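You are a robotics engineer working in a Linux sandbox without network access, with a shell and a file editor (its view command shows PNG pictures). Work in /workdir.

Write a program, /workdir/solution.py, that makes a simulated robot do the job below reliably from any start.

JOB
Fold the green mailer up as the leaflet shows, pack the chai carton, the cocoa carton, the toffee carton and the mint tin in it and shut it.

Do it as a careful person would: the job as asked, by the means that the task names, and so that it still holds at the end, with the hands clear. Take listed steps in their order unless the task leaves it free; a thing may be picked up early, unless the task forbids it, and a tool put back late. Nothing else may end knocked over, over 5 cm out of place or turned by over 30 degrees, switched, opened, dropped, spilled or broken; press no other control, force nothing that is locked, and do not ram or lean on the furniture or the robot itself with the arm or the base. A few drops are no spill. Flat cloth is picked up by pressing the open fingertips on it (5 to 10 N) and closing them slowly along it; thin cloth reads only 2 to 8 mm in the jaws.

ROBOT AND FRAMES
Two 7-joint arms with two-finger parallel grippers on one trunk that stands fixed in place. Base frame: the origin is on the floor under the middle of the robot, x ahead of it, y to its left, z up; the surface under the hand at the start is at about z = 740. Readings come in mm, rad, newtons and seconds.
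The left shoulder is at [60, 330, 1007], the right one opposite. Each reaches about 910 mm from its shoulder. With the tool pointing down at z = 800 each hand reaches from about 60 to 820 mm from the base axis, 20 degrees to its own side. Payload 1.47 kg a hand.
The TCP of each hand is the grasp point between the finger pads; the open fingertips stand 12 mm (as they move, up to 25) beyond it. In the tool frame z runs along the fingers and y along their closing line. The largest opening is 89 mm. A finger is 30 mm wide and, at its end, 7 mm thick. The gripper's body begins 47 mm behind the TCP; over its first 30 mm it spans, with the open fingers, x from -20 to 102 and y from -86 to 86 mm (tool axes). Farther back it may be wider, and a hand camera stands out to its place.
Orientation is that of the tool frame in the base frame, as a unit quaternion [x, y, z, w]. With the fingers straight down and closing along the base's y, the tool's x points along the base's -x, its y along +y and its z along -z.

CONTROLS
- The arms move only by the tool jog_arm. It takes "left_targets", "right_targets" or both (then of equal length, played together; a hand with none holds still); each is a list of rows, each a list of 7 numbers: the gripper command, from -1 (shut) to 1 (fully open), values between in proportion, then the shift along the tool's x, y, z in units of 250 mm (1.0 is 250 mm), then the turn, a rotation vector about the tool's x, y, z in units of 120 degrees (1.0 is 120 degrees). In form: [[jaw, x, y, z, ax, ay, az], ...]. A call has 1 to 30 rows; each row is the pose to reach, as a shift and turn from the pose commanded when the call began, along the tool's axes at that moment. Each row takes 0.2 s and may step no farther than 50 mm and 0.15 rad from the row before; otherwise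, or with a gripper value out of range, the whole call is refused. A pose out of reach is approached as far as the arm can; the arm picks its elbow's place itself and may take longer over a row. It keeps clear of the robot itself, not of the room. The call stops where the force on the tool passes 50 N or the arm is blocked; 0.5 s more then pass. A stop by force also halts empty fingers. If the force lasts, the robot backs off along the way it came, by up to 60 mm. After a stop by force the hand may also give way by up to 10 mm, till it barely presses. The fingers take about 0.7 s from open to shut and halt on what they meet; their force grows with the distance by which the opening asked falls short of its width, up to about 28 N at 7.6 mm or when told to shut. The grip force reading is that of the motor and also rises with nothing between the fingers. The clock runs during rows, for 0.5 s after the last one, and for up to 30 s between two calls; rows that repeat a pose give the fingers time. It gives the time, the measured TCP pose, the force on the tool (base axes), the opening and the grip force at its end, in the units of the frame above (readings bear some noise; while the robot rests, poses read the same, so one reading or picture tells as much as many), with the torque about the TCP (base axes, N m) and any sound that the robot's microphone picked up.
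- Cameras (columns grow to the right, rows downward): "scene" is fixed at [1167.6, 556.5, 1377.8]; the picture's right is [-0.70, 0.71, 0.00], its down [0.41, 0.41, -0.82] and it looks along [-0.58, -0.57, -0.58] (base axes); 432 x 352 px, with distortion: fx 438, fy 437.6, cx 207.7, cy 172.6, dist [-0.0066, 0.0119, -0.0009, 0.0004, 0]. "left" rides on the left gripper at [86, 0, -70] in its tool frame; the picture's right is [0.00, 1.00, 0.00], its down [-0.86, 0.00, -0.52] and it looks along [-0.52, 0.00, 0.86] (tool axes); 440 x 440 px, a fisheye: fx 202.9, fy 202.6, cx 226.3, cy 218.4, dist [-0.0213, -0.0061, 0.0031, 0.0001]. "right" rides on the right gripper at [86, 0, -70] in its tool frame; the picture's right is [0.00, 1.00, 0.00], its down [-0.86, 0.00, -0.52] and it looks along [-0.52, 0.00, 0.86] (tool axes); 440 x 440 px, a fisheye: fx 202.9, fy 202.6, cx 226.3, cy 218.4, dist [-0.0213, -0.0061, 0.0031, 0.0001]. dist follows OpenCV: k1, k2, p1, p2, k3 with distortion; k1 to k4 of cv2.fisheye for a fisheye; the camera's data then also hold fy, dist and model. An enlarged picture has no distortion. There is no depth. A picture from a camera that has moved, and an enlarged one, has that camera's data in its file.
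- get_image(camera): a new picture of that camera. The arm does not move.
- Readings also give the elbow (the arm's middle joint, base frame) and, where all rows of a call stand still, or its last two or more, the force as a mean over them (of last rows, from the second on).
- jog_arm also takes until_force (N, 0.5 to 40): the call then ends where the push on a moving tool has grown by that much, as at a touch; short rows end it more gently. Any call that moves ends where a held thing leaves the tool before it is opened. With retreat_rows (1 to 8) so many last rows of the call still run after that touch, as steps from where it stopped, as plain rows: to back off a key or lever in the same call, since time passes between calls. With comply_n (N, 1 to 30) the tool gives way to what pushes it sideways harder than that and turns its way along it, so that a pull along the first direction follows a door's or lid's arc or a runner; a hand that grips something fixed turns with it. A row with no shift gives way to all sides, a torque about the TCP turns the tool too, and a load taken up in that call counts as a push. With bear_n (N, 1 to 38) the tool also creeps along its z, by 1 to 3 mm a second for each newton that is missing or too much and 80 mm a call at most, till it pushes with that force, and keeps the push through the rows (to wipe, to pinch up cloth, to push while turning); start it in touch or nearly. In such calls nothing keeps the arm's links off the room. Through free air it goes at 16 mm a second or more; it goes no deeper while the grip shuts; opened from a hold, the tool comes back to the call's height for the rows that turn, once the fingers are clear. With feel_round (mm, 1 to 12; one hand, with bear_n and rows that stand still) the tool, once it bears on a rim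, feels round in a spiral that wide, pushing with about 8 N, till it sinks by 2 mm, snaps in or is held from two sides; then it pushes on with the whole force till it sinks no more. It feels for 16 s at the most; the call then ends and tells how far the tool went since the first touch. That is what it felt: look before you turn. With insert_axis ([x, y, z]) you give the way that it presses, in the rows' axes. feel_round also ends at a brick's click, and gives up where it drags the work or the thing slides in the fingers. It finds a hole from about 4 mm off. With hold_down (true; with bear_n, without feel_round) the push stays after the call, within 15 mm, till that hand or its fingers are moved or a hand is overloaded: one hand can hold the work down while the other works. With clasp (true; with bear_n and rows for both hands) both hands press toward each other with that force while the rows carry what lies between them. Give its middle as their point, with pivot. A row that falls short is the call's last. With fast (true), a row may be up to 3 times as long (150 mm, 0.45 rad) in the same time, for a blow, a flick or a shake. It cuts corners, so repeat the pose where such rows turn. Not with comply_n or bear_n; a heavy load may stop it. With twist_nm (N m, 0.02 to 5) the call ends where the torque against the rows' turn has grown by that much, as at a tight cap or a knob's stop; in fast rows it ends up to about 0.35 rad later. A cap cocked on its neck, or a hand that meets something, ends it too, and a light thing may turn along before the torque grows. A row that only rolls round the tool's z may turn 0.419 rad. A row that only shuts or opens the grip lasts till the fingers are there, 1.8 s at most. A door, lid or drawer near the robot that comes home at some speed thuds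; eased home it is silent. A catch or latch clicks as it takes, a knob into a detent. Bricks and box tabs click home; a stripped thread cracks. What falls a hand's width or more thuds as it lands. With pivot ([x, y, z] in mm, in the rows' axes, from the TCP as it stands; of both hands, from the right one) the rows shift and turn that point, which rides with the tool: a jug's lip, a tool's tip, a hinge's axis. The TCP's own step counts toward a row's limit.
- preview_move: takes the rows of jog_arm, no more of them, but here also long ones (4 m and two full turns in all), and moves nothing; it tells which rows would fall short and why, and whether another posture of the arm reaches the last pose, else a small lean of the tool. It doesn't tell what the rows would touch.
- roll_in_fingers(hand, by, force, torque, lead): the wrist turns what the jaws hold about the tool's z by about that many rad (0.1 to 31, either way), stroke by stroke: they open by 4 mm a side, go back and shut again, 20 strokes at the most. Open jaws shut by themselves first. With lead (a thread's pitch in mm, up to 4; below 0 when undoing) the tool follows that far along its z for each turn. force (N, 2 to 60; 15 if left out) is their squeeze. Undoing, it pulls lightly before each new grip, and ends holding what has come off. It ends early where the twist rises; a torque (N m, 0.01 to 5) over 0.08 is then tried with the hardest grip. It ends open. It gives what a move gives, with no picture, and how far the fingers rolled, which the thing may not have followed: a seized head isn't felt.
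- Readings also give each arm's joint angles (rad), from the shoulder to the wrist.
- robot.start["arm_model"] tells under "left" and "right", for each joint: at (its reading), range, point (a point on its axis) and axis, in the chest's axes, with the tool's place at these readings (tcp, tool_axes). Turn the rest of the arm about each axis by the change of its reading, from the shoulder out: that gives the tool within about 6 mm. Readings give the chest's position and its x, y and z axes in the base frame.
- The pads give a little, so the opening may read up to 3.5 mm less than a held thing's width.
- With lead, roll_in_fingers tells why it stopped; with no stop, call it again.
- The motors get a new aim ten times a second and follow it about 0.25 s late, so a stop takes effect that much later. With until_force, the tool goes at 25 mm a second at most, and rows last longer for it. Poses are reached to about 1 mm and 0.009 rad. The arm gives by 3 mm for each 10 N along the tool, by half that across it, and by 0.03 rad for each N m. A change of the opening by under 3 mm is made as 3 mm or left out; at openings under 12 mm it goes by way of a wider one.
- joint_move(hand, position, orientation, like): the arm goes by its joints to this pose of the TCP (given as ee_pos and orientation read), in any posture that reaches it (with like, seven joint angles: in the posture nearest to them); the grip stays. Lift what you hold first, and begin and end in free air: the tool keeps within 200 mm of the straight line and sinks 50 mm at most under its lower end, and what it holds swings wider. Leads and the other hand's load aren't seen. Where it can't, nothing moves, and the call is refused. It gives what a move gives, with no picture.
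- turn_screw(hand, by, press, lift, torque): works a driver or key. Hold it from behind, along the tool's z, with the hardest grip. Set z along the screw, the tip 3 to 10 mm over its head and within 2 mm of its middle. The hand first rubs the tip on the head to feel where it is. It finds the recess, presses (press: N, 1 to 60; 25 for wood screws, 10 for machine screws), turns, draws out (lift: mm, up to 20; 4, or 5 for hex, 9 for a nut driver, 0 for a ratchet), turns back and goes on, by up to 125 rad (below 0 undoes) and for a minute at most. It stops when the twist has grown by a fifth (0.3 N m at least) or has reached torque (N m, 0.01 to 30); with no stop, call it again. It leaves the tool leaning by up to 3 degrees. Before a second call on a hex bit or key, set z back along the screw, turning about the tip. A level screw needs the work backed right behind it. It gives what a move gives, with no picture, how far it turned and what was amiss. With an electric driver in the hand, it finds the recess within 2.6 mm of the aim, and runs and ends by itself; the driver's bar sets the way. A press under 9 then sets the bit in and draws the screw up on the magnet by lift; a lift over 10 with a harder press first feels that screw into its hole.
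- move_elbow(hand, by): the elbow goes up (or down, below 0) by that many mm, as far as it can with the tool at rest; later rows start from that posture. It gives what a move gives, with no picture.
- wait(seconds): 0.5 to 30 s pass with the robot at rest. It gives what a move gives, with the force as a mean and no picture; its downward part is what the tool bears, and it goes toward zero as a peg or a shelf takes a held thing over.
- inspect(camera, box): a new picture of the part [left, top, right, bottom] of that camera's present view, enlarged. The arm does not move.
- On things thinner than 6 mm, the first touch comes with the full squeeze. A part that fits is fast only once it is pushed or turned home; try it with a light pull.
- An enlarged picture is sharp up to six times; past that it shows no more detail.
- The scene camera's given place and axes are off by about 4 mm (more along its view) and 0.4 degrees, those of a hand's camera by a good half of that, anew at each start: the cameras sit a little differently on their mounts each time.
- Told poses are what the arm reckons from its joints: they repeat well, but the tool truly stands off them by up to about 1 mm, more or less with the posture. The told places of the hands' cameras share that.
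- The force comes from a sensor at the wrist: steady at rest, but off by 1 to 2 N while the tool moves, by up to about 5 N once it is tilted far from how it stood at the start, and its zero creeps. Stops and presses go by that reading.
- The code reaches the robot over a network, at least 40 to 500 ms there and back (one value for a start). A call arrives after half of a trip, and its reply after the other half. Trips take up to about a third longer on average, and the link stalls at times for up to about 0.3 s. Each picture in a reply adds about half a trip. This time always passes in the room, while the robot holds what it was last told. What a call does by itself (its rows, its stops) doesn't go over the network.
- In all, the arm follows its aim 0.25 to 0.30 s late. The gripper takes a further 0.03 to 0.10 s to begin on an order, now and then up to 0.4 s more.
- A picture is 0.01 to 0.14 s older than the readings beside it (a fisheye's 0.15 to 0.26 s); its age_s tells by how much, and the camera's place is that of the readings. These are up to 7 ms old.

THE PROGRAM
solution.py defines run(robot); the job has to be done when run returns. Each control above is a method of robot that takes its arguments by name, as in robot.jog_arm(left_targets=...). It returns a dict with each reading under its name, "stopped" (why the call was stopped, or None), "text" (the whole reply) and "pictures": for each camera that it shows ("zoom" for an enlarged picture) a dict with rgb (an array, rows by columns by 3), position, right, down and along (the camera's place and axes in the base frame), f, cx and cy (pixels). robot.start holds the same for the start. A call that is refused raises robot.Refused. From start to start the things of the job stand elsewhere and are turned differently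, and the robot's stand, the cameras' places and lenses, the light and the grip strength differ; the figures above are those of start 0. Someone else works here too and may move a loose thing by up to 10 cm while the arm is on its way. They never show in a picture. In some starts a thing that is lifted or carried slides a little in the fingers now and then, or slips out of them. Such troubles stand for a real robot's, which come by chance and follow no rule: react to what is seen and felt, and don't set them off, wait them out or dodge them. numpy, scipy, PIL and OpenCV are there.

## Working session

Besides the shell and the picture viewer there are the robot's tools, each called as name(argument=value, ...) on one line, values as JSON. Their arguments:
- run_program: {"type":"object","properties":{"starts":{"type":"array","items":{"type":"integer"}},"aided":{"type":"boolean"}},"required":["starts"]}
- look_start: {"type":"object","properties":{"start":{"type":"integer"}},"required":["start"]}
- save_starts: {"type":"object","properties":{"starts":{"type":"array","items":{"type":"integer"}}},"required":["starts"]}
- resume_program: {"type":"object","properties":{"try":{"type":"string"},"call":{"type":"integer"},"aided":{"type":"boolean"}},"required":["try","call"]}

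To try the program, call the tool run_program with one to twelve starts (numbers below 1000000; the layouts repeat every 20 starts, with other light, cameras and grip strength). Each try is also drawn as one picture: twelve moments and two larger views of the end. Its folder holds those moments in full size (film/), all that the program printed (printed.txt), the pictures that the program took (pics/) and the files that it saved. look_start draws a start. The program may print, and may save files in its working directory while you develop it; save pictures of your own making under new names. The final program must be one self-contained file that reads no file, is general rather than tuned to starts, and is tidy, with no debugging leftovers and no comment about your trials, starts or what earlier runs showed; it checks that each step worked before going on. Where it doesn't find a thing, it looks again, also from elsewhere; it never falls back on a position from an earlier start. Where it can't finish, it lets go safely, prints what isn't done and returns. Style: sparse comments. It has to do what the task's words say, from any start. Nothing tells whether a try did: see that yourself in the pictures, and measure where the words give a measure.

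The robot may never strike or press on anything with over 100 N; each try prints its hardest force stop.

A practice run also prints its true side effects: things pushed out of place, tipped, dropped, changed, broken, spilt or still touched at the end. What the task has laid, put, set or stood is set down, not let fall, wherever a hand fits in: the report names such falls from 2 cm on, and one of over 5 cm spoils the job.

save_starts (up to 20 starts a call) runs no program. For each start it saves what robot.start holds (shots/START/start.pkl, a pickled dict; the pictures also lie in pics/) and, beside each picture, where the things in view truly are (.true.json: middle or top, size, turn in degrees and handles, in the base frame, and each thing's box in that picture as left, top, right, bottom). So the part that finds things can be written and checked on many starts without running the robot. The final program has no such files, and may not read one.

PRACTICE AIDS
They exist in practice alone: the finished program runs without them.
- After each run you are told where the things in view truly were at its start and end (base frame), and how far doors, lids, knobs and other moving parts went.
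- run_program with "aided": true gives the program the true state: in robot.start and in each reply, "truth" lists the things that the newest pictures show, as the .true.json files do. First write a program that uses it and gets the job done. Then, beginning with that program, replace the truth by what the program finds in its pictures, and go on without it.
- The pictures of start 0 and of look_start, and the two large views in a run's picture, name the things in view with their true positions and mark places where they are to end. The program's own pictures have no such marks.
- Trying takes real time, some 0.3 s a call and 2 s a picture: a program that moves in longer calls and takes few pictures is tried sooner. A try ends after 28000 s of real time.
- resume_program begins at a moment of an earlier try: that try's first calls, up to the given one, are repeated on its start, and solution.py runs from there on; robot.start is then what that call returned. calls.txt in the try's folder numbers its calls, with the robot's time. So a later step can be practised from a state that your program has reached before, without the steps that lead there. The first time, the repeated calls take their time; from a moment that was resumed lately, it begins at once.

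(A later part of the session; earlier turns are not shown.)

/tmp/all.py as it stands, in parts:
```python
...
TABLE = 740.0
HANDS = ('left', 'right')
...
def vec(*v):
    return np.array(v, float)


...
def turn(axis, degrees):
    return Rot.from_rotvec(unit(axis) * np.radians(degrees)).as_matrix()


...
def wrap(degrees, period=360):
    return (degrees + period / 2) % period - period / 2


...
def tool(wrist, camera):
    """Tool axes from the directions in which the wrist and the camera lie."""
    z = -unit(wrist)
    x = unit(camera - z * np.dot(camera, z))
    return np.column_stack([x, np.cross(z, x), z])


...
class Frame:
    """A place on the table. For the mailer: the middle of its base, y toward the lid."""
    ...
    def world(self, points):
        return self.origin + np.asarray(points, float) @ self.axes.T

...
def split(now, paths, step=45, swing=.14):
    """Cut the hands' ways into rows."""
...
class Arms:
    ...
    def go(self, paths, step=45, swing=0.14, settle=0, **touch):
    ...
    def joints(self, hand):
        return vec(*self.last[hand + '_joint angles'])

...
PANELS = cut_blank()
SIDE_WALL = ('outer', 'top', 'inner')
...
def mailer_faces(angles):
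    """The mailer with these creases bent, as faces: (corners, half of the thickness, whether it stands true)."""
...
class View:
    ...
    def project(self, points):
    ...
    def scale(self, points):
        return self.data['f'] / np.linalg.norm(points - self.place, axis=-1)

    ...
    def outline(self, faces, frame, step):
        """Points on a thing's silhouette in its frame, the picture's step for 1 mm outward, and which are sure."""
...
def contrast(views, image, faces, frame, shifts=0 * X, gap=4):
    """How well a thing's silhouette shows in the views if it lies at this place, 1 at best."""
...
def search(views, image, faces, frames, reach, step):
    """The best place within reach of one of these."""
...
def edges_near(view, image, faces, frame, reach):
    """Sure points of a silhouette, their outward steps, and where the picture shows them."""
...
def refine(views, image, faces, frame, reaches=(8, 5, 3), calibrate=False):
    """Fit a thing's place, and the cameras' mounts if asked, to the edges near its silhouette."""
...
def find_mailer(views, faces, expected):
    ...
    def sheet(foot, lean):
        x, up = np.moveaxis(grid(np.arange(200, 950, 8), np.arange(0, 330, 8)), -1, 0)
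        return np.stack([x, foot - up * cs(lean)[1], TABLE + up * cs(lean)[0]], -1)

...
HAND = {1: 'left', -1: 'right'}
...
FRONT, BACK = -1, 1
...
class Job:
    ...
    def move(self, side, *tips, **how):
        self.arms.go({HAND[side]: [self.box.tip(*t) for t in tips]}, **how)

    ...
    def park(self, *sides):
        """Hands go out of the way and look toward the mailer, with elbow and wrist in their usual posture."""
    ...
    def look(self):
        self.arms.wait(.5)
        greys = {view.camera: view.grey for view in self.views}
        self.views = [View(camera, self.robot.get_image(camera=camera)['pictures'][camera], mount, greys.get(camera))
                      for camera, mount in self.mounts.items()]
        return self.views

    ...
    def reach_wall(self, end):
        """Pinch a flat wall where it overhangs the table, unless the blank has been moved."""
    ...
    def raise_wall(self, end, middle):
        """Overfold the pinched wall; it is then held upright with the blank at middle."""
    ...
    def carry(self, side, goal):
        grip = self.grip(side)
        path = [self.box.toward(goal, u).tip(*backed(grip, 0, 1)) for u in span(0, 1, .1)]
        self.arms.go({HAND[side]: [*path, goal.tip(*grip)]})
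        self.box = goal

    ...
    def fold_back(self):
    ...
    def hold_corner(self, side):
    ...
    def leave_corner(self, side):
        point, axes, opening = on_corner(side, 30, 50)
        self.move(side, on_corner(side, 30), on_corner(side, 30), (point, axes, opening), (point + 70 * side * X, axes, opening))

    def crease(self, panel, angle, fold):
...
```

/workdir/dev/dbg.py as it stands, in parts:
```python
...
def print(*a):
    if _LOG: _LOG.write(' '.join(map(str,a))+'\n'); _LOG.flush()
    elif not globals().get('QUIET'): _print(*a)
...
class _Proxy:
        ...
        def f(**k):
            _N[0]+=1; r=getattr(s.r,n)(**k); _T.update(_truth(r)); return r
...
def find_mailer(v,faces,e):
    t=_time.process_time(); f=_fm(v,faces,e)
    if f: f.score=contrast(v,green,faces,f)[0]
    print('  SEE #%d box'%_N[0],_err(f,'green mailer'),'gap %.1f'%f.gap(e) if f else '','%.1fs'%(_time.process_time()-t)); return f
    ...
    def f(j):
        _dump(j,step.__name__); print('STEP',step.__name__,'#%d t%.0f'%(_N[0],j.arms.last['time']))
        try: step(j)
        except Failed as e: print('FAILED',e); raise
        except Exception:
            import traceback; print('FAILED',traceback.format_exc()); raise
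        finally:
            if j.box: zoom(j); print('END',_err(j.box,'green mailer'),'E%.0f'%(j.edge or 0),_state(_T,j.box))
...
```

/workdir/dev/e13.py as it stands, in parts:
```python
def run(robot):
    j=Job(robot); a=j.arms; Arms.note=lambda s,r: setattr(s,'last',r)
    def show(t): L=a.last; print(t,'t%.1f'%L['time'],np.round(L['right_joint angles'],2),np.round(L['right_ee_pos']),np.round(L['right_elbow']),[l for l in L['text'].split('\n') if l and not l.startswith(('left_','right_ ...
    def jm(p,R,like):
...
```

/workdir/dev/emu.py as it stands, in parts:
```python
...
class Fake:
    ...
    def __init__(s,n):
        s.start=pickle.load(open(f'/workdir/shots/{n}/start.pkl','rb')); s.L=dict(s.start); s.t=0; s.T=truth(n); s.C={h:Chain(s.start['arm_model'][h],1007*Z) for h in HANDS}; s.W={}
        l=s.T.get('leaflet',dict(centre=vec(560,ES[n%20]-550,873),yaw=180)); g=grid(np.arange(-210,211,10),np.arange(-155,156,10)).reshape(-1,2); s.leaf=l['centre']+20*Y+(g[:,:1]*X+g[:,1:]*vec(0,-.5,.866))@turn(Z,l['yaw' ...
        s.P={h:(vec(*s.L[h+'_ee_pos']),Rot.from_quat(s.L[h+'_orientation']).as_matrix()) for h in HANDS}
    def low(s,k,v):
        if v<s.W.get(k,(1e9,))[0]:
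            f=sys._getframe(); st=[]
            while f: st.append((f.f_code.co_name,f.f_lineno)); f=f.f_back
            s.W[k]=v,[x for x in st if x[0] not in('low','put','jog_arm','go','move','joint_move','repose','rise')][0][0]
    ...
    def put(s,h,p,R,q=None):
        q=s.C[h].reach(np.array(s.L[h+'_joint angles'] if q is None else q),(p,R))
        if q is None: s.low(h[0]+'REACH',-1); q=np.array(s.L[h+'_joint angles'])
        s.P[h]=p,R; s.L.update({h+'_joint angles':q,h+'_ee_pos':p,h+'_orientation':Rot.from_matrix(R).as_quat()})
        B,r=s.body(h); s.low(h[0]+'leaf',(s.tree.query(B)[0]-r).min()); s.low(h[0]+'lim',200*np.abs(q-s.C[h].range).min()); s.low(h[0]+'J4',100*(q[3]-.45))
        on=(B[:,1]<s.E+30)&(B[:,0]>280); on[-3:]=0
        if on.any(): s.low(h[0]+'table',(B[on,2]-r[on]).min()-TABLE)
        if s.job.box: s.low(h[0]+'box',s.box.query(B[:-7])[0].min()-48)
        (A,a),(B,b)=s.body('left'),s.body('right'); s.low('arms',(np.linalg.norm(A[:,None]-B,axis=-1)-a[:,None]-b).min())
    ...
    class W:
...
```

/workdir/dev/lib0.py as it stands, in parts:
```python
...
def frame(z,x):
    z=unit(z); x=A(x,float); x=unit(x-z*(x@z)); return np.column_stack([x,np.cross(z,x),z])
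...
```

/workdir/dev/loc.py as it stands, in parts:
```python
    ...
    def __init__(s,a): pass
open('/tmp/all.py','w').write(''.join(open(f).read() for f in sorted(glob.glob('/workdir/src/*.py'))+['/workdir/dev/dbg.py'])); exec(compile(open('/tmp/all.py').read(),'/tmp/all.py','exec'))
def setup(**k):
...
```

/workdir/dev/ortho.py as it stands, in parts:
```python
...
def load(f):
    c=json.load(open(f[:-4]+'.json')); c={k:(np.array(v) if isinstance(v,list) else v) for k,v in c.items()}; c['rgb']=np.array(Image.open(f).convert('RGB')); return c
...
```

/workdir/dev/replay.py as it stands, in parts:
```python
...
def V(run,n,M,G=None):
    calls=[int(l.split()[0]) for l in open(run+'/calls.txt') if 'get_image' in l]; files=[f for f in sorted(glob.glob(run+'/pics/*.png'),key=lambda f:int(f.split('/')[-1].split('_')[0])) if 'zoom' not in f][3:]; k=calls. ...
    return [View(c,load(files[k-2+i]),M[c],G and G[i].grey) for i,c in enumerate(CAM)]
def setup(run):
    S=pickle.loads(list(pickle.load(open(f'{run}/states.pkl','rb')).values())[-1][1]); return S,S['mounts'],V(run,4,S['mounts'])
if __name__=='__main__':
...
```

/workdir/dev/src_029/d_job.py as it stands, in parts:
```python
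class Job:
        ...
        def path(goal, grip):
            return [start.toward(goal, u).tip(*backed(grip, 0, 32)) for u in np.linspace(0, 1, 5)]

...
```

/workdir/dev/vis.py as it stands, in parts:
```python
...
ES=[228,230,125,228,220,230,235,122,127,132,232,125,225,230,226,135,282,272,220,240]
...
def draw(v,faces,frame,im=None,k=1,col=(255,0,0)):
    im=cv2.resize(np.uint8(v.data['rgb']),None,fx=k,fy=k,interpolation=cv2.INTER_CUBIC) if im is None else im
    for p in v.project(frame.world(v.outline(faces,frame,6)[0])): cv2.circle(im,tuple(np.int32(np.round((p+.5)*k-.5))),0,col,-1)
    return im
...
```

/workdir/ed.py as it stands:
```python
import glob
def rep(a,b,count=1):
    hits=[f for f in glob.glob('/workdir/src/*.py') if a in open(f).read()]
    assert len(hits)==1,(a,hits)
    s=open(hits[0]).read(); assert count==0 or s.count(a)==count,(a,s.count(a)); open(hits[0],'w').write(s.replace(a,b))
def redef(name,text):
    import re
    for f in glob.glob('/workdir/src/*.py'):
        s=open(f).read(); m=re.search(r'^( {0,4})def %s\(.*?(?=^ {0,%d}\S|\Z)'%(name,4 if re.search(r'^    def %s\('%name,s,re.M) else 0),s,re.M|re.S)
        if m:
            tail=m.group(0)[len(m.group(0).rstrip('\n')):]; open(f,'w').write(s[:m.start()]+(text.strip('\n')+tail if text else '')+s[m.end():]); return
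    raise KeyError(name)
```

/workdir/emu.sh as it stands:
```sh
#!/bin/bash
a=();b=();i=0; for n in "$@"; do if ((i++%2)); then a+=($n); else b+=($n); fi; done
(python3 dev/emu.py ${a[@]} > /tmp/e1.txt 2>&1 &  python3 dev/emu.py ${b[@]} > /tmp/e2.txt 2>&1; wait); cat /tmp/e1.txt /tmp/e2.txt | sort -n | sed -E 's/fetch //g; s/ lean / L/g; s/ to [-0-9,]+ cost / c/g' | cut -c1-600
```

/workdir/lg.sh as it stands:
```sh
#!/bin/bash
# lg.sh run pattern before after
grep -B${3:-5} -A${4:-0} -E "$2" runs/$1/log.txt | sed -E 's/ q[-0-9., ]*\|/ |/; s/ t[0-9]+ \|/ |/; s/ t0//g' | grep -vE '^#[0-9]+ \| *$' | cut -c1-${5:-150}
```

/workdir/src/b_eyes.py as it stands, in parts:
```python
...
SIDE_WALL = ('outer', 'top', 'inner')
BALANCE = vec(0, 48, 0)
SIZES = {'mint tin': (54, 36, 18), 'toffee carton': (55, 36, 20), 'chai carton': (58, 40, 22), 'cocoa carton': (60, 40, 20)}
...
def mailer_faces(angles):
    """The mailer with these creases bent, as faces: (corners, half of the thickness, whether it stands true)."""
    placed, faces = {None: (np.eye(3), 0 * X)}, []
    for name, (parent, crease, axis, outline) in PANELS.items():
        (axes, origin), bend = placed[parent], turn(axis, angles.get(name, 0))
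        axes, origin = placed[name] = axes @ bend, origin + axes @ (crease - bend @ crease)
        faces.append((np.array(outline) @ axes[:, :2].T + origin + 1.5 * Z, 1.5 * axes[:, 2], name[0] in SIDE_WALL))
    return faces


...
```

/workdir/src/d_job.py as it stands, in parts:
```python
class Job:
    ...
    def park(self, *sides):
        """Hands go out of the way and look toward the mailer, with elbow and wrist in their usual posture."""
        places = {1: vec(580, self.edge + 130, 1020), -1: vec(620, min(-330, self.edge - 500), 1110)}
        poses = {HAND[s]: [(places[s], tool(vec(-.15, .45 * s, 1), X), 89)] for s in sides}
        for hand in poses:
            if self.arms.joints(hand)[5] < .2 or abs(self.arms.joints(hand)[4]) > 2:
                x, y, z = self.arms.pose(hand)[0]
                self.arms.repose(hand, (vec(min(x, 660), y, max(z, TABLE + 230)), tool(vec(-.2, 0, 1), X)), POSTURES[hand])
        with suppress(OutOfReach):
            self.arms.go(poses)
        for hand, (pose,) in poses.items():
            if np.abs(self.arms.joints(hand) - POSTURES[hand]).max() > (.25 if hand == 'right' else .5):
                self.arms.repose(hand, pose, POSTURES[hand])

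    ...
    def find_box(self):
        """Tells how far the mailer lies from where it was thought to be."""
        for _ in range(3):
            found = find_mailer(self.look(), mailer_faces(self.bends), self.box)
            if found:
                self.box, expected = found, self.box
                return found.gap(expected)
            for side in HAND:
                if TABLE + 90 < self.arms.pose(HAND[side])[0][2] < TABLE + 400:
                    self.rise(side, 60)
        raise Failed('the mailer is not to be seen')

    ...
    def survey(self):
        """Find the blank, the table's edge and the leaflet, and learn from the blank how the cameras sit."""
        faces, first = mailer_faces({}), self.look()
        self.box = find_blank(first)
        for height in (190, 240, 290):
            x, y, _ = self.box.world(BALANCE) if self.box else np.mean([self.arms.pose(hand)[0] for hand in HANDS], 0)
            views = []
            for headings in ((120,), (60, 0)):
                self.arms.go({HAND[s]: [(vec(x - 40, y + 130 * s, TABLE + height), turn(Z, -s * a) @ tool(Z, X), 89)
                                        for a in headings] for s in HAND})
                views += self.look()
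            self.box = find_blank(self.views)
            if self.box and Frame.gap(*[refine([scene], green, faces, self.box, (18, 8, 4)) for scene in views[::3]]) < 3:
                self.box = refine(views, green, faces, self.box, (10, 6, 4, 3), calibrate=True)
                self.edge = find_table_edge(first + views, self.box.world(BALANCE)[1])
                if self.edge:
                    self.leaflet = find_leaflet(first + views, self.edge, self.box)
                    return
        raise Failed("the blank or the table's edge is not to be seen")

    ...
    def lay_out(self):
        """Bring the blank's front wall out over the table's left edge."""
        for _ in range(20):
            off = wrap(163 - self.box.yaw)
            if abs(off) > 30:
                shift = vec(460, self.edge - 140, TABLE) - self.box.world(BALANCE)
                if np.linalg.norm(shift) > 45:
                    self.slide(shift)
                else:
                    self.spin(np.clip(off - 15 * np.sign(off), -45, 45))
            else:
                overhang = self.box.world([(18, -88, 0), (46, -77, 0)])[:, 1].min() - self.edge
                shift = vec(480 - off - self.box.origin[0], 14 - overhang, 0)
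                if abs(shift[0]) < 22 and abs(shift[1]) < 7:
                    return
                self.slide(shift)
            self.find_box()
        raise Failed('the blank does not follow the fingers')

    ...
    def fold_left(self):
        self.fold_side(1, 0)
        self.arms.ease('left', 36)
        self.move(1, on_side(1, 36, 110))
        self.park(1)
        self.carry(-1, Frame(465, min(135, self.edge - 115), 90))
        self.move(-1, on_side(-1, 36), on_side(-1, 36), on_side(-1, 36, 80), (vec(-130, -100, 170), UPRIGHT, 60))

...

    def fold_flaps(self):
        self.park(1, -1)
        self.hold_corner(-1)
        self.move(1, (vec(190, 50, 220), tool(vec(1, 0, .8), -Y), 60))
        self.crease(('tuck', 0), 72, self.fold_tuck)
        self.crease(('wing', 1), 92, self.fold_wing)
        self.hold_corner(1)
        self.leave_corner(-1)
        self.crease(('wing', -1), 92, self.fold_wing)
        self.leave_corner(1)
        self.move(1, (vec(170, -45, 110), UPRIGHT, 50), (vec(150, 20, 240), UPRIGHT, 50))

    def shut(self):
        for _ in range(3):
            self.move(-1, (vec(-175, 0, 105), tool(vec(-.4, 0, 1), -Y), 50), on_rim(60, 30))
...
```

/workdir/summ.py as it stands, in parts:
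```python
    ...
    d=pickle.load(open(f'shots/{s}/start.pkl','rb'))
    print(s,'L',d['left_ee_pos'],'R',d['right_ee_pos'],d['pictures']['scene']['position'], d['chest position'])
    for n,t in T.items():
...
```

```bash
cd /workdir && rm -rf dev/src_033; cp -r src dev/src_033; tail -8 runs/033_start82/log.txt | cut -c1-330; grep -E 'retry|FAILED|Not done|is folded' runs/033*/log.txt | cut -c10-100;  ./lg.sh 033_start38 'STEP shut' 0 34 400 | sed -E 's/(mint|toff|chai|coco) [^ ]+ [^ ]+ //g' | cut -c1-130
```

```text
#16 t19 |R -93,344,359 o89 F0,1,-0 q0.6,0.4,-1.1,1.4,0.8,1.7,-0.5 |   
#17 t20 |R -93,343,359 o89 q |   
#18 t23 |L -10,54,67 o89 |R -94,343,359 o89 q3.1,-1.4,-1.6,1.3,-1.4,1.6,1.2 |   ['left hand out of reach, approached as far as the arm can: row 5 (row 5: joint 1 at its end (1 is at the shoulder); short by 12.0 mm and 0.0 rad)']
FAILED a pose was out of reach
END 559,-14,175 s0.00 err -0.4,-0.6,-0.1 E132 M -0,-1,1 175 t0 mint -174,150,9 124 t0 toff -264,179,10 -107 t0 chai -220,-130,11 172 t0 coco -270,55,10 50 t0 
Not done: raising the front wall, raising the back wall, locking the right wall, locking the left wall, packing the goods, folding the lid's flaps, shutting the lid (a pose was out of reach).
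#20 t24 q |   
#21 t26 |L -11,52,85 o89 q |   ['left hand out of reach, approached as far as the arm can: row 2 (row 2: joint 1 at its end (1 is at the shoulder); short by 18.0 mm and 0.0 rad)']
start38/log.txt:The mailer is folded, packed and shut.
start39/log.txt:retry the mint tin has been moved
start39/log.txt:The mailer is folded, packed and shut.
start80/log.txt:retry the chai carton has been moved
start80/log.txt:The mailer is folded, packed and shut.
start82/log.txt:FAILED a pose was out of reach
start82/log.txt:Not done: raising the front wall, raising the back wall, locking the right 
start87/log.txt:retry the mint tin has been moved
start87/log.txt:The mailer is folded, packed and shut.
start90/log.txt:The mailer is folded, packed and shut.
start91/log.txt:The mailer is folded, packed and shut.
start96/log.txt:The mailer is folded, packed and shut.
STEP shut #384 t662
#385 |R -157,-3,89 o51 F1,0,-1 |   
  SEE #389 box 461,112,89 s0.52 err -5.0,-1.5,0.2 gap 3.4 1.7s
#390 |R -98,-3,63 o51 F0,0,-1 |   
#391 |R -98,-3,59 o51 F1,1,-1 |   
#392 |R -97,-3,58 o49 F0,2,3 |   
#393 |R -96,-4,58 o50 F0,3,6 |   
#394 |R F-0,3,9 |   
#395 |L -0,63,207 o50 |   
#396 |L -1,40,164 o50 |   
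#397 |L -0,37,150 o54 F0,-1,1 | tf=89  
#398 |L -0,10,133 o47 F-0,-0,2 | lid=10 tf=110  
#399 |L 0,-7,117 o44 F0,0,1 |R -97,-4,58 o49 | lid=26 tf=114 stopped in row 4 (left hand): the held thing left the tool; the comma
#400 |R -96,-4,58 o49 |   
#401 |L 0,-16,101 o40 F1,-1,4 | lid=41 tf=121  
#402 |L 0,-21,88 o39 F-0,-2,2 | lid=52 tf=123 stopped in row 2 (left hand): the held thing left the tool; the commanded pose is no
#404 |L 0,-26,79 o39 F0,-2,4 T21,5,7 | lid=60 tf=120  
#405 |L 0,-28,75 o39 F0,-2,3 T26,2,4 | lid=65  
#406 |L 0,-39,70 o62 F1,1,0 | M 2,-21,1 89 lid=61 tf=110  
#407 |L 0,-44,71 o62 F-0,-1,3 T18,5,2 | M 2,-23,1 89 lid=65 tf=105  
#408 |L 0,-46,66 o62 F1,-1,2 | lid=79 tf=99  
#409 |L 0,-47,64 o62 F1,-0,3 | lid=83 tf=96  
#410 |L -0,-46,60 o63 F-0,0,4 T21,5,0 | lid=88 tf=92  
#411 |L -0,-47,147 o70 |   
#412 |R -138,-3,148 o49 F1,0,-1 |   
#413 |L 244,-117,269 o87 |R -434,-167,359 o89 F1,0,-1 |   
  SEE #420 box 484,113,89 s0.57 err -0.5,0.2,-0.3 gap 22.6 0.9s
  BEND ('lid', 0) 115
END 484,113,89 s0.57 err -0.5,0.2,-0.3 E230 M -0,-0,1 89 leaf 511,-338 bw=91 fw=89 lbe=89 lfe=89 liw=97 llw=94 low=90 lwt=82 lid=8
```

```bash
cd /workdir && for r in runs/033*; do echo $r $(sed -n '/STEP pack/,$p' $r/log.txt | grep 'SEE.*box' | sed -E 's/.*err ([^ ]+).*/\1/' | awk -F, '{printf "%.0f,%.0f,%.0f  ",$1,$2,$3}' | sed 's/-0/0/g'); done; head -12 runs/033_start82/log.txt | grep -v END | cut -c1-140
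```

```text
runs/033_start38 0,1,-1 0,1,0 -1,1,-1 0,-1,0 0,1,0 -1,0,-1 0,0,0 0,1,0 -1,-1,-1 -2,-1,0 -5,-2,0 0,0,0
runs/033_start39 -1,1,0 -2,-1,0 1,1,0 -2,-1,0 0,2,0 0,1,0 0,1,0 2,1,0 -2,1,0 -2,0,0 -3,0,-1 -1,1,0
runs/033_start80 -2,-1,0 -3,-3,1 -3,-2,-1 -2,-2,1 -2,-1,0 -1,-1,0 -1,0,-1 0,-1,1 0,-1,0 -1,-2,1 -4,-3,-1 -2,-2,0
runs/033_start82
runs/033_start87 0,0,0 -1,-2,0 1,1,1 -2,-2,1 0,0,0 0,-1,0 0,1,-1 0,0,0 -1,0,0 -4,0,-1 -1,-2,0 -1,0,0
runs/033_start90 -1,0,0 -1,-1,0 -2,-1,-1 -1,-1,-1 0,0,0 -1,0,-1 2,2,0 0,2,0 1,2,0 -2,0,0 -6,-2,0 -1,0,0
runs/033_start91 -1,2,-1 -2,0,0 -1,2,0 -3,0,0 -1,3,0 -1,1,-1 -2,1,0 -2,1,0 -3,1,0 -4,1,0 -7,1,0 -1,0,0
runs/033_start96 -3,1,0 -6,0,2 -2,3,0 -5,1,1 -2,2,0 -2,1,-1 -1,2,0 -2,2,-1 -3,2,0 -9,1,-3 -9,0,-3 -4,1,1 -3,1,-1
STEP survey #0 t0
#1 t1 q | M 559,-13,1 175 t0 mint 719,-179,9 124 t0 toff 806,-215,10 -107 t0 chai 789,96,11 172 t0 coco 823,-92,10 50 t0   
#5 t5 |L 52,-78,179 o89 |R 29,181,177 o89 F1,-0,0 q2.7,-0.4,-2.0,1.9,-0.5,1.1,-1.2 1.3,0.1,-1.1,2.1,0.1,1.0,-1.9 |   
#6 t7 |L 51,-78,178 o89 q |   
#10 t12 |R 28,181,178 o89 q |   
#11 t13 q |   
STEP fold_front #15 t13
#16 t19 |R -93,344,359 o89 F0,1,-0 q0.6,0.4,-1.1,1.4,0.8,1.7,-0.5 |   
#17 t20 |R -93,343,359 o89 q |   
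#18 t23 |L -10,54,67 o89 |R -94,343,359 o89 q3.1,-1.4,-1.6,1.3,-1.4,1.6,1.2 |   ['left hand out of reach, approached as far as the arm can: 
FAILED a pose was out of reach
```

```bash
cd /workdir && cat > dev/boxes.py <<'E'
# all looks at the mailer in earlier runs: (run, call, step, bends, truth)
from replay import *
def looks(run):
    St=pickle.load(open(f'{run}/states.pkl','rb')); log=open(run+'/log.txt').read(); B={}; step=''
    ms=list(re.finditer(r"STEP (\w+) #(\d+)|SEE #(\d+) box ([-\d,]+) s[\d.]+ err ([-\d.,]+)[^\n]*((?:\n  BEND[^\n]*)*)",log)); seen=0
    for m in ms:
        if m[1]: step=m[1]; B=dict(pickle.loads(St[int(m[2])][1])['bends']) if int(m[2]) in St else {}; continue
        for b in re.findall(r"BEND (\(.*\))",m[6]):
            b=eval(b)
            if b[0]=='lid':
                if step=='shut': B[b]=B['tuck',0]=90
            elif step!='shut': B[b]={'tuck':72,'wing':92}.get(b[0],90)
        yield int(m[3]),step,dict(B),vec(*m[4].split(','))-vec(*m[5].split(',')),vec(*m[5].split(','))
def show(vs,faces,f,size=300):
    ims=[]
    for v in vs:
        im=draw(v,faces,f,k=3); p,o,s=edges_near(v,green,faces,f,4)
        for q in s: cv2.circle(im,tuple(np.int32(np.round((q+.5)*3-.5))),2,(255,255,0),-1)
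        P=3*v.project(f.world(v.outline(faces,f,6)[0])); c=(P.min(0)+P.max(0))/2; w=np.ptp(P,axis=0).max()*.55
        ims.append(cv2.resize(cv2.getRectSubPix(im,(int(2*w),)*2,tuple(c)),(size,size),interpolation=cv2.INTER_AREA))
    return ims
E
cd dev; python3 - <<'E'
from boxes import *
ims=[]
for run,i in (('033_start96',-4),('033_start91',-2)):
    run='/workdir/runs/'+run; S,M,G=setup(run); n,step,B,t,e=list(looks(run))[i]; vs=V(run,n,M,G); f=find_mailer(vs,mailer_faces(B),Frame(*t)); print(n,step,e,f.origin[:2]-t[:2],f.yaw-t[2]); ims+=show(vs,mailer_faces(B),Frame(*t+e),330)
sheet(ims,3)
E
```

```text
413 fold_flaps [-8.7  0.7 -2.9] [-8.36303813  0.23007625] -2.5036831023820696
362 shut [-7.4  0.7  0.4] [-7.74408694  0.41058943] 0.7086504098083566
```

View /workdir/pics/m.png

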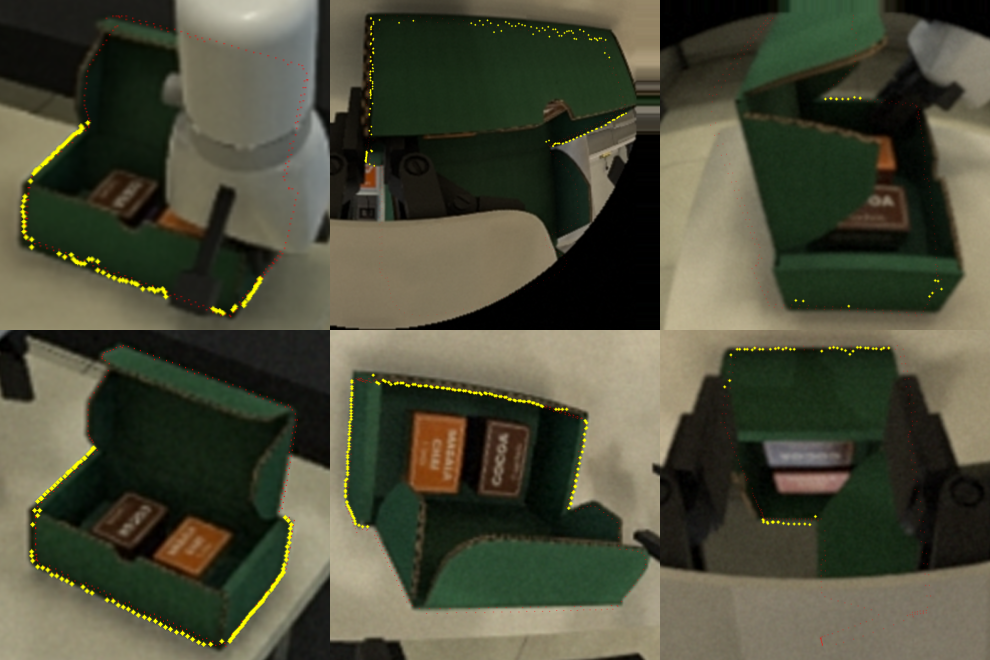

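```bash
cd /workdir/dev; cat > /tmp/b.py <<'E'
import sys; sys.path.insert(0,'/workdir/dev')
from boxes import *
def sure(B):
    F=mailer_faces(B); return [(c,h,t or (n[0] in('front','back') and ('inner',-1) in B)) for (c,h,t),n in zip(F,PANELS)]
def card(frame):
    @cache
    def im(view):
        w=2*int(min(25,7*view.scale(frame.origin)))+1
        return view.foreign*cv2.dilate(view.green,np.ones((w,w)))
    return im
R=[]
for run in sys.argv[2:]:
    S,M,G=setup(run)
    for n,step,B,t,e in looks(run):
        vs=V(run,n,M,G); f0=Frame(*t+e); fa=sure(B)
        fs=[f0,refine(vs,foreign,fa,f0,(8,5,3)),refine(vs,card(f0),fa,f0,(8,5,3)),refine(vs,foreign,fa,f0,(10,6,4))]
        R.append((run[-11:],n,step,np.array([np.r_[f.origin[:2]-t[:2],wrap(f.yaw-t[2])] for f in fs])))
pickle.dump(R,open(sys.argv[1],'wb'))
E
time (python3 /tmp/b.py /tmp/r1.pkl ../runs/033_start{38,39,80,96} ../runs/032_start{25,28} & python3 /tmp/b.py /tmp/r2.pkl ../runs/033_start{87,90,91} ../runs/032_start{23,32,37}; wait)
cat > /tmp/s.py <<'E'
import pickle,numpy as np
R=pickle.load(open('/tmp/r1.pkl','rb'))+pickle.load(open('/tmp/r2.pkl','rb'))
for st in dict.fromkeys(r[2] for r in R):
    E=np.array([r[3] for r in R if r[2]==st]); d=np.linalg.norm(E[...,:2],axis=-1)
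    print(st,len(E),' | '.join('%.1f %.1f a%.1f'%(d[:,i].mean(),d[:,i].max(),np.abs(E[:,i,2]).max()) for i in range(d.shape[1])))
E
python3 /tmp/s.py
```

```text
fold_front 56 1.0 2.1 a0.6 | 1.1 2.4 a1.0 | 1.1 2.5 a1.0 | 1.1 2.4 a1.0
fold_back 24 1.2 2.1 a0.5 | 1.3 2.1 a1.0 | 1.3 2.6 a1.0 | 1.3 2.2 a1.0
fold_right 38 1.7 5.7 a1.2 | 1.6 6.4 a1.7 | 1.6 6.2 a1.6 | 1.7 6.3 a1.6
fold_left 24 1.6 3.4 a1.8 | 3.4 5.1 a1.2 | 3.2 5.0 a1.2 | 3.2 5.1 a1.2
pack 61 2.0 5.8 a1.5 | 1.7 3.7 a1.4 | 1.8 3.4 a1.8 | 1.6 3.6 a1.4
fold_flaps 66 2.0 9.3 a2.9 | 1.5 3.8 a3.1 | 1.8 4.8 a2.4 | 1.5 3.6 a2.5
shut 19 2.7 7.4 a1.3 | 1.5 3.5 a0.9 | 1.6 3.5 a0.9 | 1.4 3.4 a0.8
real	1m16.635s
user	2m29.946s
sys	0m0.515s
```

```bash
cd /workdir/dev; sed -i "s/('inner',-1) in B/('inner',1) in B/; s/fs=\[f0,.*/fs=[f0,refine(vs,foreign,fa,f0,(10,6,4)),refine(vs,foreign,fa,f0,(12,8,5))]/" /tmp/b.py; (python3 /tmp/b.py /tmp/r1.pkl ../runs/033_start{38,39,80,96} ../runs/032_start{25,28,29,34} & python3 /tmp/b.py /tmp/r2.pkl ../runs/033_start{87,90,91} ../runs/032_start{23,32,37,35}; wait); python3 /tmp/s.py
```

```text
fold_front 70 1.0 2.1 a0.6 | 1.0 2.4 a1.0 | 1.0 2.4 a1.0
fold_back 30 1.1 2.1 a0.7 | 1.3 2.2 a1.0 | 1.3 2.4 a1.0
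fold_right 47 1.7 5.7 a1.2 | 1.5 6.3 a1.6 | 1.6 8.3 a1.5
fold_left 30 1.5 3.4 a1.8 | 3.1 4.8 a1.2 | 2.9 4.8 a1.2
pack 76 1.9 5.8 a1.7 | 1.6 3.6 a1.4 | 1.5 3.4 a1.4
fold_flaps 84 1.9 9.3 a2.9 | 1.5 3.6 a2.5 | 1.5 3.5 a2.1
shut 22 2.4 7.4 a1.3 | 1.4 3.4 a0.8 | 1.4 3.4 a0.8
```

```bash
cd /workdir && python3 - <<'E'
from ed import *
redef('find_mailer','''
def find_mailer(views, bends, expected):
    def fit(reach, turns, step):
        frames = [Frame(*expected.origin[:2], expected.yaw + by) for by in turns]
        frame = refine(views, green, faces, search(views, green, faces, frames, reach, step), (1.5 * step, 4, 3))
        return contrast(views, green, faces, frame)[0], frame

    faces = mailer_faces(bends)
    near, far = fit(16, (0, -3, 3, -7, 7), 4), fit(120, range(-42, 43, 6), 8)
    score, frame = far if far[0] > near[0] + .05 else near
    if score < .15:
        return None
    # The finished tray's cut edges are brown.
    return refine(views, foreign, faces, frame, (12, 8, 5)) if LAST_WALL in bends else frame
''')
rep("find_mailer(self.look(), mailer_faces(self.bends), self.box)","find_mailer(self.look(), self.bends, self.box)")
rep("BALANCE = vec","LAST_WALL = 'inner', 1\nBALANCE = vec")
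rep("""        faces.append((np.array(outline) @ axes[:, :2].T + origin + 1.5 * Z, 1.5 * axes[:, 2], name[0] in SIDE_WALL))""",
"""        true = name[0] in SIDE_WALL or name[0] in ('front', 'back') and LAST_WALL in angles
        faces.append((np.array(outline) @ axes[:, :2].T + origin + 1.5 * Z, 1.5 * axes[:, 2], true))""")
s=open('dev/dbg.py').read().replace("f.score=contrast(v,green,faces,f)[0]","f.score=contrast(v,green,mailer_faces(faces),f)[0]"); open('dev/dbg.py','w').write(s)
import pickle
for n in (2,102,5,105,8,108): d=pickle.load(open(f'shots/{n}/start.pkl','rb')); print(n,d['left_ee_pos'],d['left_joint angles'],d['right_ee_pos'],d['right_joint angles'][:3])
E
for r in runs/03[23]*; do python3 - $r <<'E'
import sys,re
o=''
for st in open(sys.argv[1]+'/log.txt').read().split('STEP ')[1:]:
    Q=[[float(x) for x in q.split(',')] for m in re.findall(r' q([-0-9., ]+)\|',st) for q in m.split()]
    if Q: o+=' %.1f/%.1f/%.1f'%tuple(max(abs(q[i]) for q in Q) for i in (0,4,6))
print(sys.argv[1][-2:],o)
E
done
```

```text
2 [449.3, 111.9, 1012.8] [0.559, -0.105, -0.045, 2.025, -0.005, 1.222, -2.625] [424.8, -181.7, 1081.1] [1.445, -0.475, -0.827]
102 [560.9, 233.7, 991.6] [2.112, -0.656, -1.583, 1.785, -0.668, 1.395, -2.477] [406.0, -222.5, 1029.0] [1.363, -0.644, -0.82]
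5 [373.0, 119.0, 1080.7] [1.061, -0.374, -0.379, 2.056, -0.136, 1.435, -2.417] [438.2, -149.0, 1059.0] [1.51, -0.361, -0.899]
105 [422.0, 190.3, 1009.6] [0.67, -0.311, -0.267, 2.222, -0.086, 1.22, -2.697] [431.5, -167.7, 1049.7] [1.48, -0.436, -0.88]
8 [461.9, 36.0, 1012.2] [0.447, 0.068, 0.19, 1.831, -0.014, 1.239, -2.498] [374.9, -271.6, 1067.1] [1.248, -0.808, -0.703]
108 [389.2, 44.5, 1081.6] [0.571, -0.148, 0.133, 1.873, 0.019, 1.415, -2.443] [394.5, -241.2, 1043.0] [1.312, -0.71, -0.771]
23  0.9/0.0/1.7 1.7/1.4/1.5 0.5/1.2/2.1 1.1/1.6/1.4 1.2/1.1/1.5 1.1/1.9/2.1 1.3/2.2/2.6 1.5/1.0/2.2
25  1.6/0.1/1.8 2.0/1.3/1.4 0.6/1.1/2.1 1.1/1.6/1.4 1.1/1.1/1.5 1.5/0.8/1.2 1.0/2.1/2.6 1.1/0.8/2.2
28  1.0/0.2/1.7 1.9/1.7/1.6 0.3/1.4/1.9 1.1/1.4/1.4 1.1/1.3/1.5 1.2/1.3/1.9 2.0/1.6/2.5 2.0/1.0/2.7
29  1.3/0.1/1.6 2.1/1.2/1.8 0.3/1.4/2.0 1.2/1.4/1.4 1.2/1.3/1.5 1.4/0.8/2.0 2.1/1.6/2.5 2.6/1.0/1.8
32  1.4/0.2/2.0 2.3/1.3/1.9 0.6/1.3/2.3 1.0/1.7/1.4 1.2/1.3/1.6 1.3/0.7/2.0 1.0/2.1/2.6 1.1/0.8/2.2
34  1.4/0.4/1.8 1.9/1.5/1.6 0.6/1.3/2.3 1.1/1.6/1.4 1.2/1.3/1.6 1.3/1.0/2.2 1.2/2.1/2.6 1.3/0.9/2.1
35  1.4/0.2/1.7 2.1/1.2/1.9 0.3/1.4/2.0 1.0/1.4/1.4 1.0/1.3/1.5 1.2/0.7/1.7 2.0/1.6/2.5 2.6/0.6/2.8
37  1.4/0.3/1.4 1.9/1.0/1.2 0.6/1.3/2.4 1.1/1.6/1.3 1.3/1.3/1.7 1.2/0.7/0.9 1.1/2.2/2.6 1.3/0.9/2.3
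38  1.6/0.7/1.9 1.8/1.3/1.4 0.6/1.2/2.1 1.1/1.6/1.4 1.1/1.1/1.5 1.2/1.3/2.0 1.8/2.1/2.6 2.5/1.2/1.9
39  1.4/0.2/1.6 2.0/0.9/1.2 0.5/1.3/2.3 1.1/1.6/1.4 1.1/1.3/1.6 1.4/0.7/2.5 2.7/2.1/2.6 2.6/1.2/1.9
80  1.3/0.5/1.9 1.5/1.5/1.6 0.6/1.2/2.1 1.1/1.6/1.4 1.1/1.1/1.5 1.4/1.1/2.0 1.2/2.1/2.6 1.9/0.9/2.4
82  2.7/0.5/1.9 3.1/1.4/1.2
87  1.2/0.1/1.6 2.0/1.1/1.9 0.5/1.4/1.9 1.0/1.4/1.4 1.0/1.2/1.5 1.2/1.0/1.9 2.0/1.6/2.5 1.9/0.7/2.9
90  1.2/0.4/2.2 2.2/1.4/1.9 0.3/1.3/2.2 1.1/1.6/1.4 1.2/1.2/1.6 1.3/2.7/2.7 1.0/2.1/2.6 1.2/0.7/2.2
91  1.3/0.0/1.7 1.8/1.8/1.6 0.3/1.4/2.0 1.1/1.4/1.4 1.1/1.3/1.5 1.4/1.0/2.2 2.0/1.6/2.5 1.9/0.7/2.9
96  1.3/0.4/1.9 0.9/1.1/2.0 0.4/1.2/2.3 1.0/1.6/1.3 1.0/1.2/1.6 1.4/1.9/2.7 2.1/2.3/2.7 2.5/1.3/1.9
```

```bash
cd /workdir && for r in 033_start39 033_start87; do sed -n '/STEP fold_flaps/,$p' runs/$r/log.txt | grep -E ' q[-0-9]' | sed -E 's/^#[0-9]+ t[0-9]+ \|(.) ([^ ]+).* q([^ ]+) .*/\1 \2 \3/' | awk '{split($3,a,","); printf "%s %s [%s %s %s]; ",$1,$2,a[1],a[2],a[7]}'; echo; echo; done; python3 -c "
import pickle;d=pickle.load(open('/workdir/shots/0/start.pkl','rb'));print(d['arm_model']['left']['range'],d['arm_model']['right']['range'],d['arm_model']['left']['axis'][0])"
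```

```text
L 238,-118,269 [0.3 0.1 -0.4]; R -124,-46,108 [0.7 0.8 0.4]; R -85,-22,38 [0.7 0.9 0.4]; L 189,50,220 [0.3 -0.2 -0.7]; L 66,51,191 [0.6 -0.1 -2.5]; L 56,27,143 [0.3 0.9 -0.8]; L 149,-11,181 [0.2 0.8 -1.5]; L 107,110,100 [0.8 -0.6 -2.3]; L 72,43,100 [1.6 -0.3 -2.4]; L 187,17,102 [1.6 -0.2 -2.3]; L 125,-48,108 [2.7 -0.7 0.4]; L 85,-22,38 [2.7 -0.7 0.5]; R -154,-47,88 [0.7 0.8 0.3]; R -106,110,100 [1.0 -0.1 -2.6]; L F2,-0,-0 [0.9 0.2 -2.4]; R -186,18,102 [0.8 0.1 -2.2]; L 155,-47,88 [2.6 -0.7 0.4]; L 150,19,240 [2.4 0.5 -0.1]; R -158,-3,89 [1.2 0.2 1.7]; R -97,-3,64 [1.2 0.4 1.7]; L 0,63,208 [2.6 1.3 1.5]; L 1,40,164 [2.5 1.2 1.4]; L 1,10,133 [2.0 0.9 1.4]; L 0,-7,118 [1.7 0.9 1.4]; L 0,-17,102 [1.4 0.9 1.4]; L 0,-47,148 [1.6 0.9 1.4]; R -137,-3,148 [1.2 0.1 1.9]; L 240,-117,269 [0.9 0.3 -0.5]; 

L 239,-118,269 [0.3 0.3 -0.4]; R -124,-47,108 [0.7 0.7 0.1]; R -85,-22,38 [0.8 0.8 0.2]; L 190,50,221 [0.1 -0.3 -0.6]; L 66,51,191 [0.4 -0.1 -2.4]; L 56,27,143 [0.2 0.8 -0.7]; L 149,-11,181 [0.1 0.6 -1.4]; L 106,110,99 [0.6 -0.3 -2.5]; L 72,43,99 [0.6 0.1 -2.5]; L 187,18,102 [0.5 0.1 -2.3]; L 125,-47,108 [0.7 0.7 0.1]; L 86,-22,37 [0.8 0.7 0.1]; R -154,-47,88 [0.7 0.7 0.1]; R -105,111,99 [1.7 -1.0 -2.2]; L 87,-22,38 [2.0 -0.7 -2.1]; L 85,-22,37 [1.7 -0.4 -2.0]; L 155,-47,88 [0.7 0.7 0.0]; L 151,20,240 [1.0 -0.2 0.5]; R -157,-4,89 [1.2 0.1 1.5]; R -97,-4,63 [1.3 0.3 1.5]; L -0,64,207 [0.8 -0.2 2.8]; L 1,39,163 [0.7 -0.1 2.9]; L 1,10,133 [0.6 0.2 2.3]; L -0,-6,118 [0.7 0.3 2.1]; L -0,-16,102 [0.6 0.5 2.1]; L 0,-47,146 [0.7 0.4 2.1]; R -137,-3,148 [1.3 -0.1 1.8]; L 242,-116,268 [0.2 0.0 -0.2]; 

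[[-3.05433, 3.05433], [-2.02458, 2.05949], [-3.05433, 3.05433], [-0.05236, 3.15905], [-3.05433, 3.05433], [-1.65806, 3.10669], [-3.05433, 3.05433]] [[-3.05433, 3.05433], [-2.02458, 2.05949], [-3.05433, 3.05433], [-0.05236, 3.15905], [-3.05433, 3.05433], [-1.65806, 3.10669], [-3.05433, 3.05433]] [0.0, 0.0, -1.0]
```

```bash
cd /workdir && python3 - <<'E'
from ed import *
redef('fold_flaps','''
    def fold_flaps(self):
        self.park(1, -1)
        self.hold_corner(-1)
        self.move(1, (vec(190, 50, 220), tool(vec(1, 0, .8), -Y), 60))
        self.crease(('tuck', 0), 72, self.fold_tuck)
        self.crease(('wing', 1), 92, self.fold_wing)
        self.park(1)
        self.hold_corner(1)
        self.leave_corner(-1)
        self.crease(('wing', -1), 92, self.fold_wing)
        self.leave_corner(1)
        self.park(1, -1)
''')
rep("""            off = wrap(163 - self.box.yaw)
""","""            if max(abs(self.arms.joints(hand)[0]) for hand in HANDS) > 1.2:
                self.park(1, -1)
            off = wrap(163 - self.box.yaw)
""")
rep("""                self.arms.go({HAND[s]: [(vec(x - 40, y + 130 * s, TABLE + height), turn(Z, -s * a) @ tool(Z, X), 89)
                                        for a in headings] for s in HAND})
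""","""                with suppress(OutOfReach):
                    self.arms.go({HAND[s]: [(vec(x - 40, y + 130 * s, TABLE + height), turn(Z, -s * a) @ tool(Z, X), 89)
                                            for a in headings] for s in HAND})
""")
s=open('dev/emu.py').read()
s=s.replace("s.low(h[0]+'lim',200*np.abs(q-s.C[h].range).min())","[s.low(h[0]+'lim%d'%(i+1),35*v) for i,v in enumerate(np.abs(q-s.C[h].range).min(0))]")
s=s.replace("        r.W={}\n","        r.W={}\n        if '-n' in sys.argv and step.__name__=='pack': j.park(1,-1); continue\n")
open('dev/emu.py','w').write(s)
E
sed -i 's/dev\/emu.py \$/dev\/emu.py $O $/g' emu.sh; O=-n ./emu.sh 102 107 9 115 104 119 110 112 117 116
```

```text
9 [fold_front: llim4 15@raise_wall]; [fold_flaps: llim4 9@fold_wing, llim7 19@fold_wing, rlim4 6@fold_wing] 2s
102 [survey: llim1 6@survey]; [fold_front: llim1 10@park, llim4 19@raise_wall]; [fold_flaps: llim4 8@fold_wing, llim7 19@fold_wing, rlim4 8@fold_wing, rlim7 16@fold_wing] 2s
104 [survey: llim7 20@survey]; [fold_front: llim4 15@raise_wall]; [fold_back: llim4 15@carry]; [fold_flaps: llim4 8@fold_wing, rlim4 13@fold_wing, rlim7 16@fold_wing]; [shut: llim4 17@lower_lid] 2s
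107 [survey: llim7 20@survey]; [fold_front: llim4 17@raise_wall]; [fold_flaps: llim4 9@fold_wing, llim7 19@fold_wing, rlim4 8@fold_wing, rlim7 17@fold_wing]; [shut: llim7 13@lower_lid] 2s
110 [survey: llim7 16@survey]; [fold_front: llim4 13@raise_wall]; [fold_back: llim4 19@carry]; [fold_left: llim2 18@roll_side]; [fold_flaps: llim4 10@fold_wing, llim7 18@fold_wing, rlim4 13@fold_wing, rlim7 15@fold_wing]; [shut: llim4 16@lower_lid] 3s
112 [survey: llim7 15@survey]; [fold_front: llim4 14@raise_wall]; [fold_left: llim2 18@roll_side]; [fold_flaps: llim4 9@fold_wing, llim7 18@fold_wing, rlim4 13@fold_wing, rlim7 15@fold_wing]; [shut: llim4 16@lower_lid] 2s
115 [survey: llim7 19@survey]; [fold_front: llim4 17@raise_wall]; [fold_flaps: llim4 9@fold_wing, llim7 19@fold_wing, rlim4 8@fold_wing, rlim7 15@fold_wing] 2s
116 [survey: rlim1 5@survey]; [fold_front: llim2 20@reach_wall, llim4 16@raise_wall, llim5 0@raise_wall, llim7 4@raise_wall, rlim1 9@park, rlim3 20@park]; [fold_left: llim2 14@roll_side]; [fold_flaps: llim4 10@fold_wing, llim7 18@fold_wing, rlim4 15@fold_wing, rlim7 15@fold_wing]; [shut: llim4 15@lower_lid] 2s
117 [survey: llim7 19@survey]; [fold_front: llim4 14@raise_wall]; [fold_back: llim4 17@carry]; [fold_left: llim2 16@roll_side]; [fold_flaps: llim4 10@fold_wing, llim7 18@fold_wing, rlim4 15@fold_wing, rlim7 16@fold_wing]; [shut: llim4 15@lower_lid] 2s
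119 [survey: llim7 19@survey, rlim7 20@survey]; [fold_front: llim4 12@raise_wall]; [fold_back: llim4 18@carry]; [fold_left: llim2 18@roll_side]; [fold_flaps: llim4 10@fold_wing, llim7 18@fold_wing, rlim4 14@fold_wing, rlim7 16@fold_wing]; [shut: llim4 16@lower_lid] 2s
```

```bash
cd /workdir && python3 - <<'E'
from ed import *
rep("""        self.carry(-1, Frame(465, min(135, self.edge - 115), 90))
""","""        y = min(135, self.edge - 115)
        self.carry(-1, Frame(485 - y / 7, y, 90))
""")
E
cat > /tmp/w.py <<'E'
import sys; sys.path.insert(0,'/workdir/dev')
from emu import *
def test(n,yaw,dx):
    r=Fake(n); r.E=ES[n%20]+3; j=r.job=Job(r); j.edge=r.E; off=163-yaw
    b=Frame(480-off+dx,0,yaw); b=Frame(b.origin[0],r.E+14-b.world([(18,-88,0),(46,-77,0)])[:,1].min(),yaw); j.box=b; j.find_box=lambda:0; j.bend=lambda *a:90
    j.park(1,-1); r.W={}; put=r.put; lo=[9]
    def p(h,*a): put(h,*a); lo[0]=min(lo[0],r.L['left_joint angles'][5])
    r.put=p; j.reach_wall(FRONT); j.raise_wall(FRONT,b); j.fold_back()
    k,v=min(((k,v) for k,v in r.W.items() if k[0]=='l'),key=lambda kv:kv[1][0]); return '%s %.0f@%s J6 %.2f'%(k[1:],v[0],v[1][:5],lo[0])
for n in (2,0,16):
    for dx in (-22,0,22): _p=print; print(n,dx,' | '.join(test(n,yaw,dx) for yaw in (133,145,163,193)))
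E
python3 /tmp/w.py
```

```text
2 -22 lim4 14@p J6 -0.15 | lim4 16@p J6 0.01 | lim4 17@p J6 0.02 | REACH -1@p J6 -1.65
2 0 lim4 16@p J6 -0.16 | lim4 19@p J6 0.02 | lim4 19@p J6 0.04 | REACH -1@p J6 -1.64
2 22 lim4 18@p J6 -0.16 | lim4 21@p J6 0.02 | lim4 22@p J6 0.07 | REACH -1@p J6 -1.63
0 -22 REACH -1@p J6 -1.38 | REACH -1@p J6 -1.43 | lim4 12@p J6 -0.02 | lim4 13@p J6 -0.05
0 0 lim6 10@p J6 -1.37 | lim4 12@p J6 -0.18 | lim4 15@p J6 0.00 | lim4 14@p J6 -0.04
0 22 lim4 15@p J6 -1.20 | lim4 14@p J6 -0.18 | lim4 17@p J6 0.02 | lim4 17@p J6 -0.03
16 -22 REACH -1@p J6 -0.08 | lim4 12@p J6 -1.31 | lim4 10@p J6 -0.03 | lim4 11@p J6 -0.06
16 0 REACH -1@p J6 -0.07 | lim4 14@p J6 -1.07 | lim4 13@p J6 -0.01 | lim4 14@p J6 -0.05
16 22 REACH -1@p J6 -0.07 | lim4 14@p J6 -0.67 | lim4 16@p J6 -0.01 | lim4 16@p J6 -0.02
```

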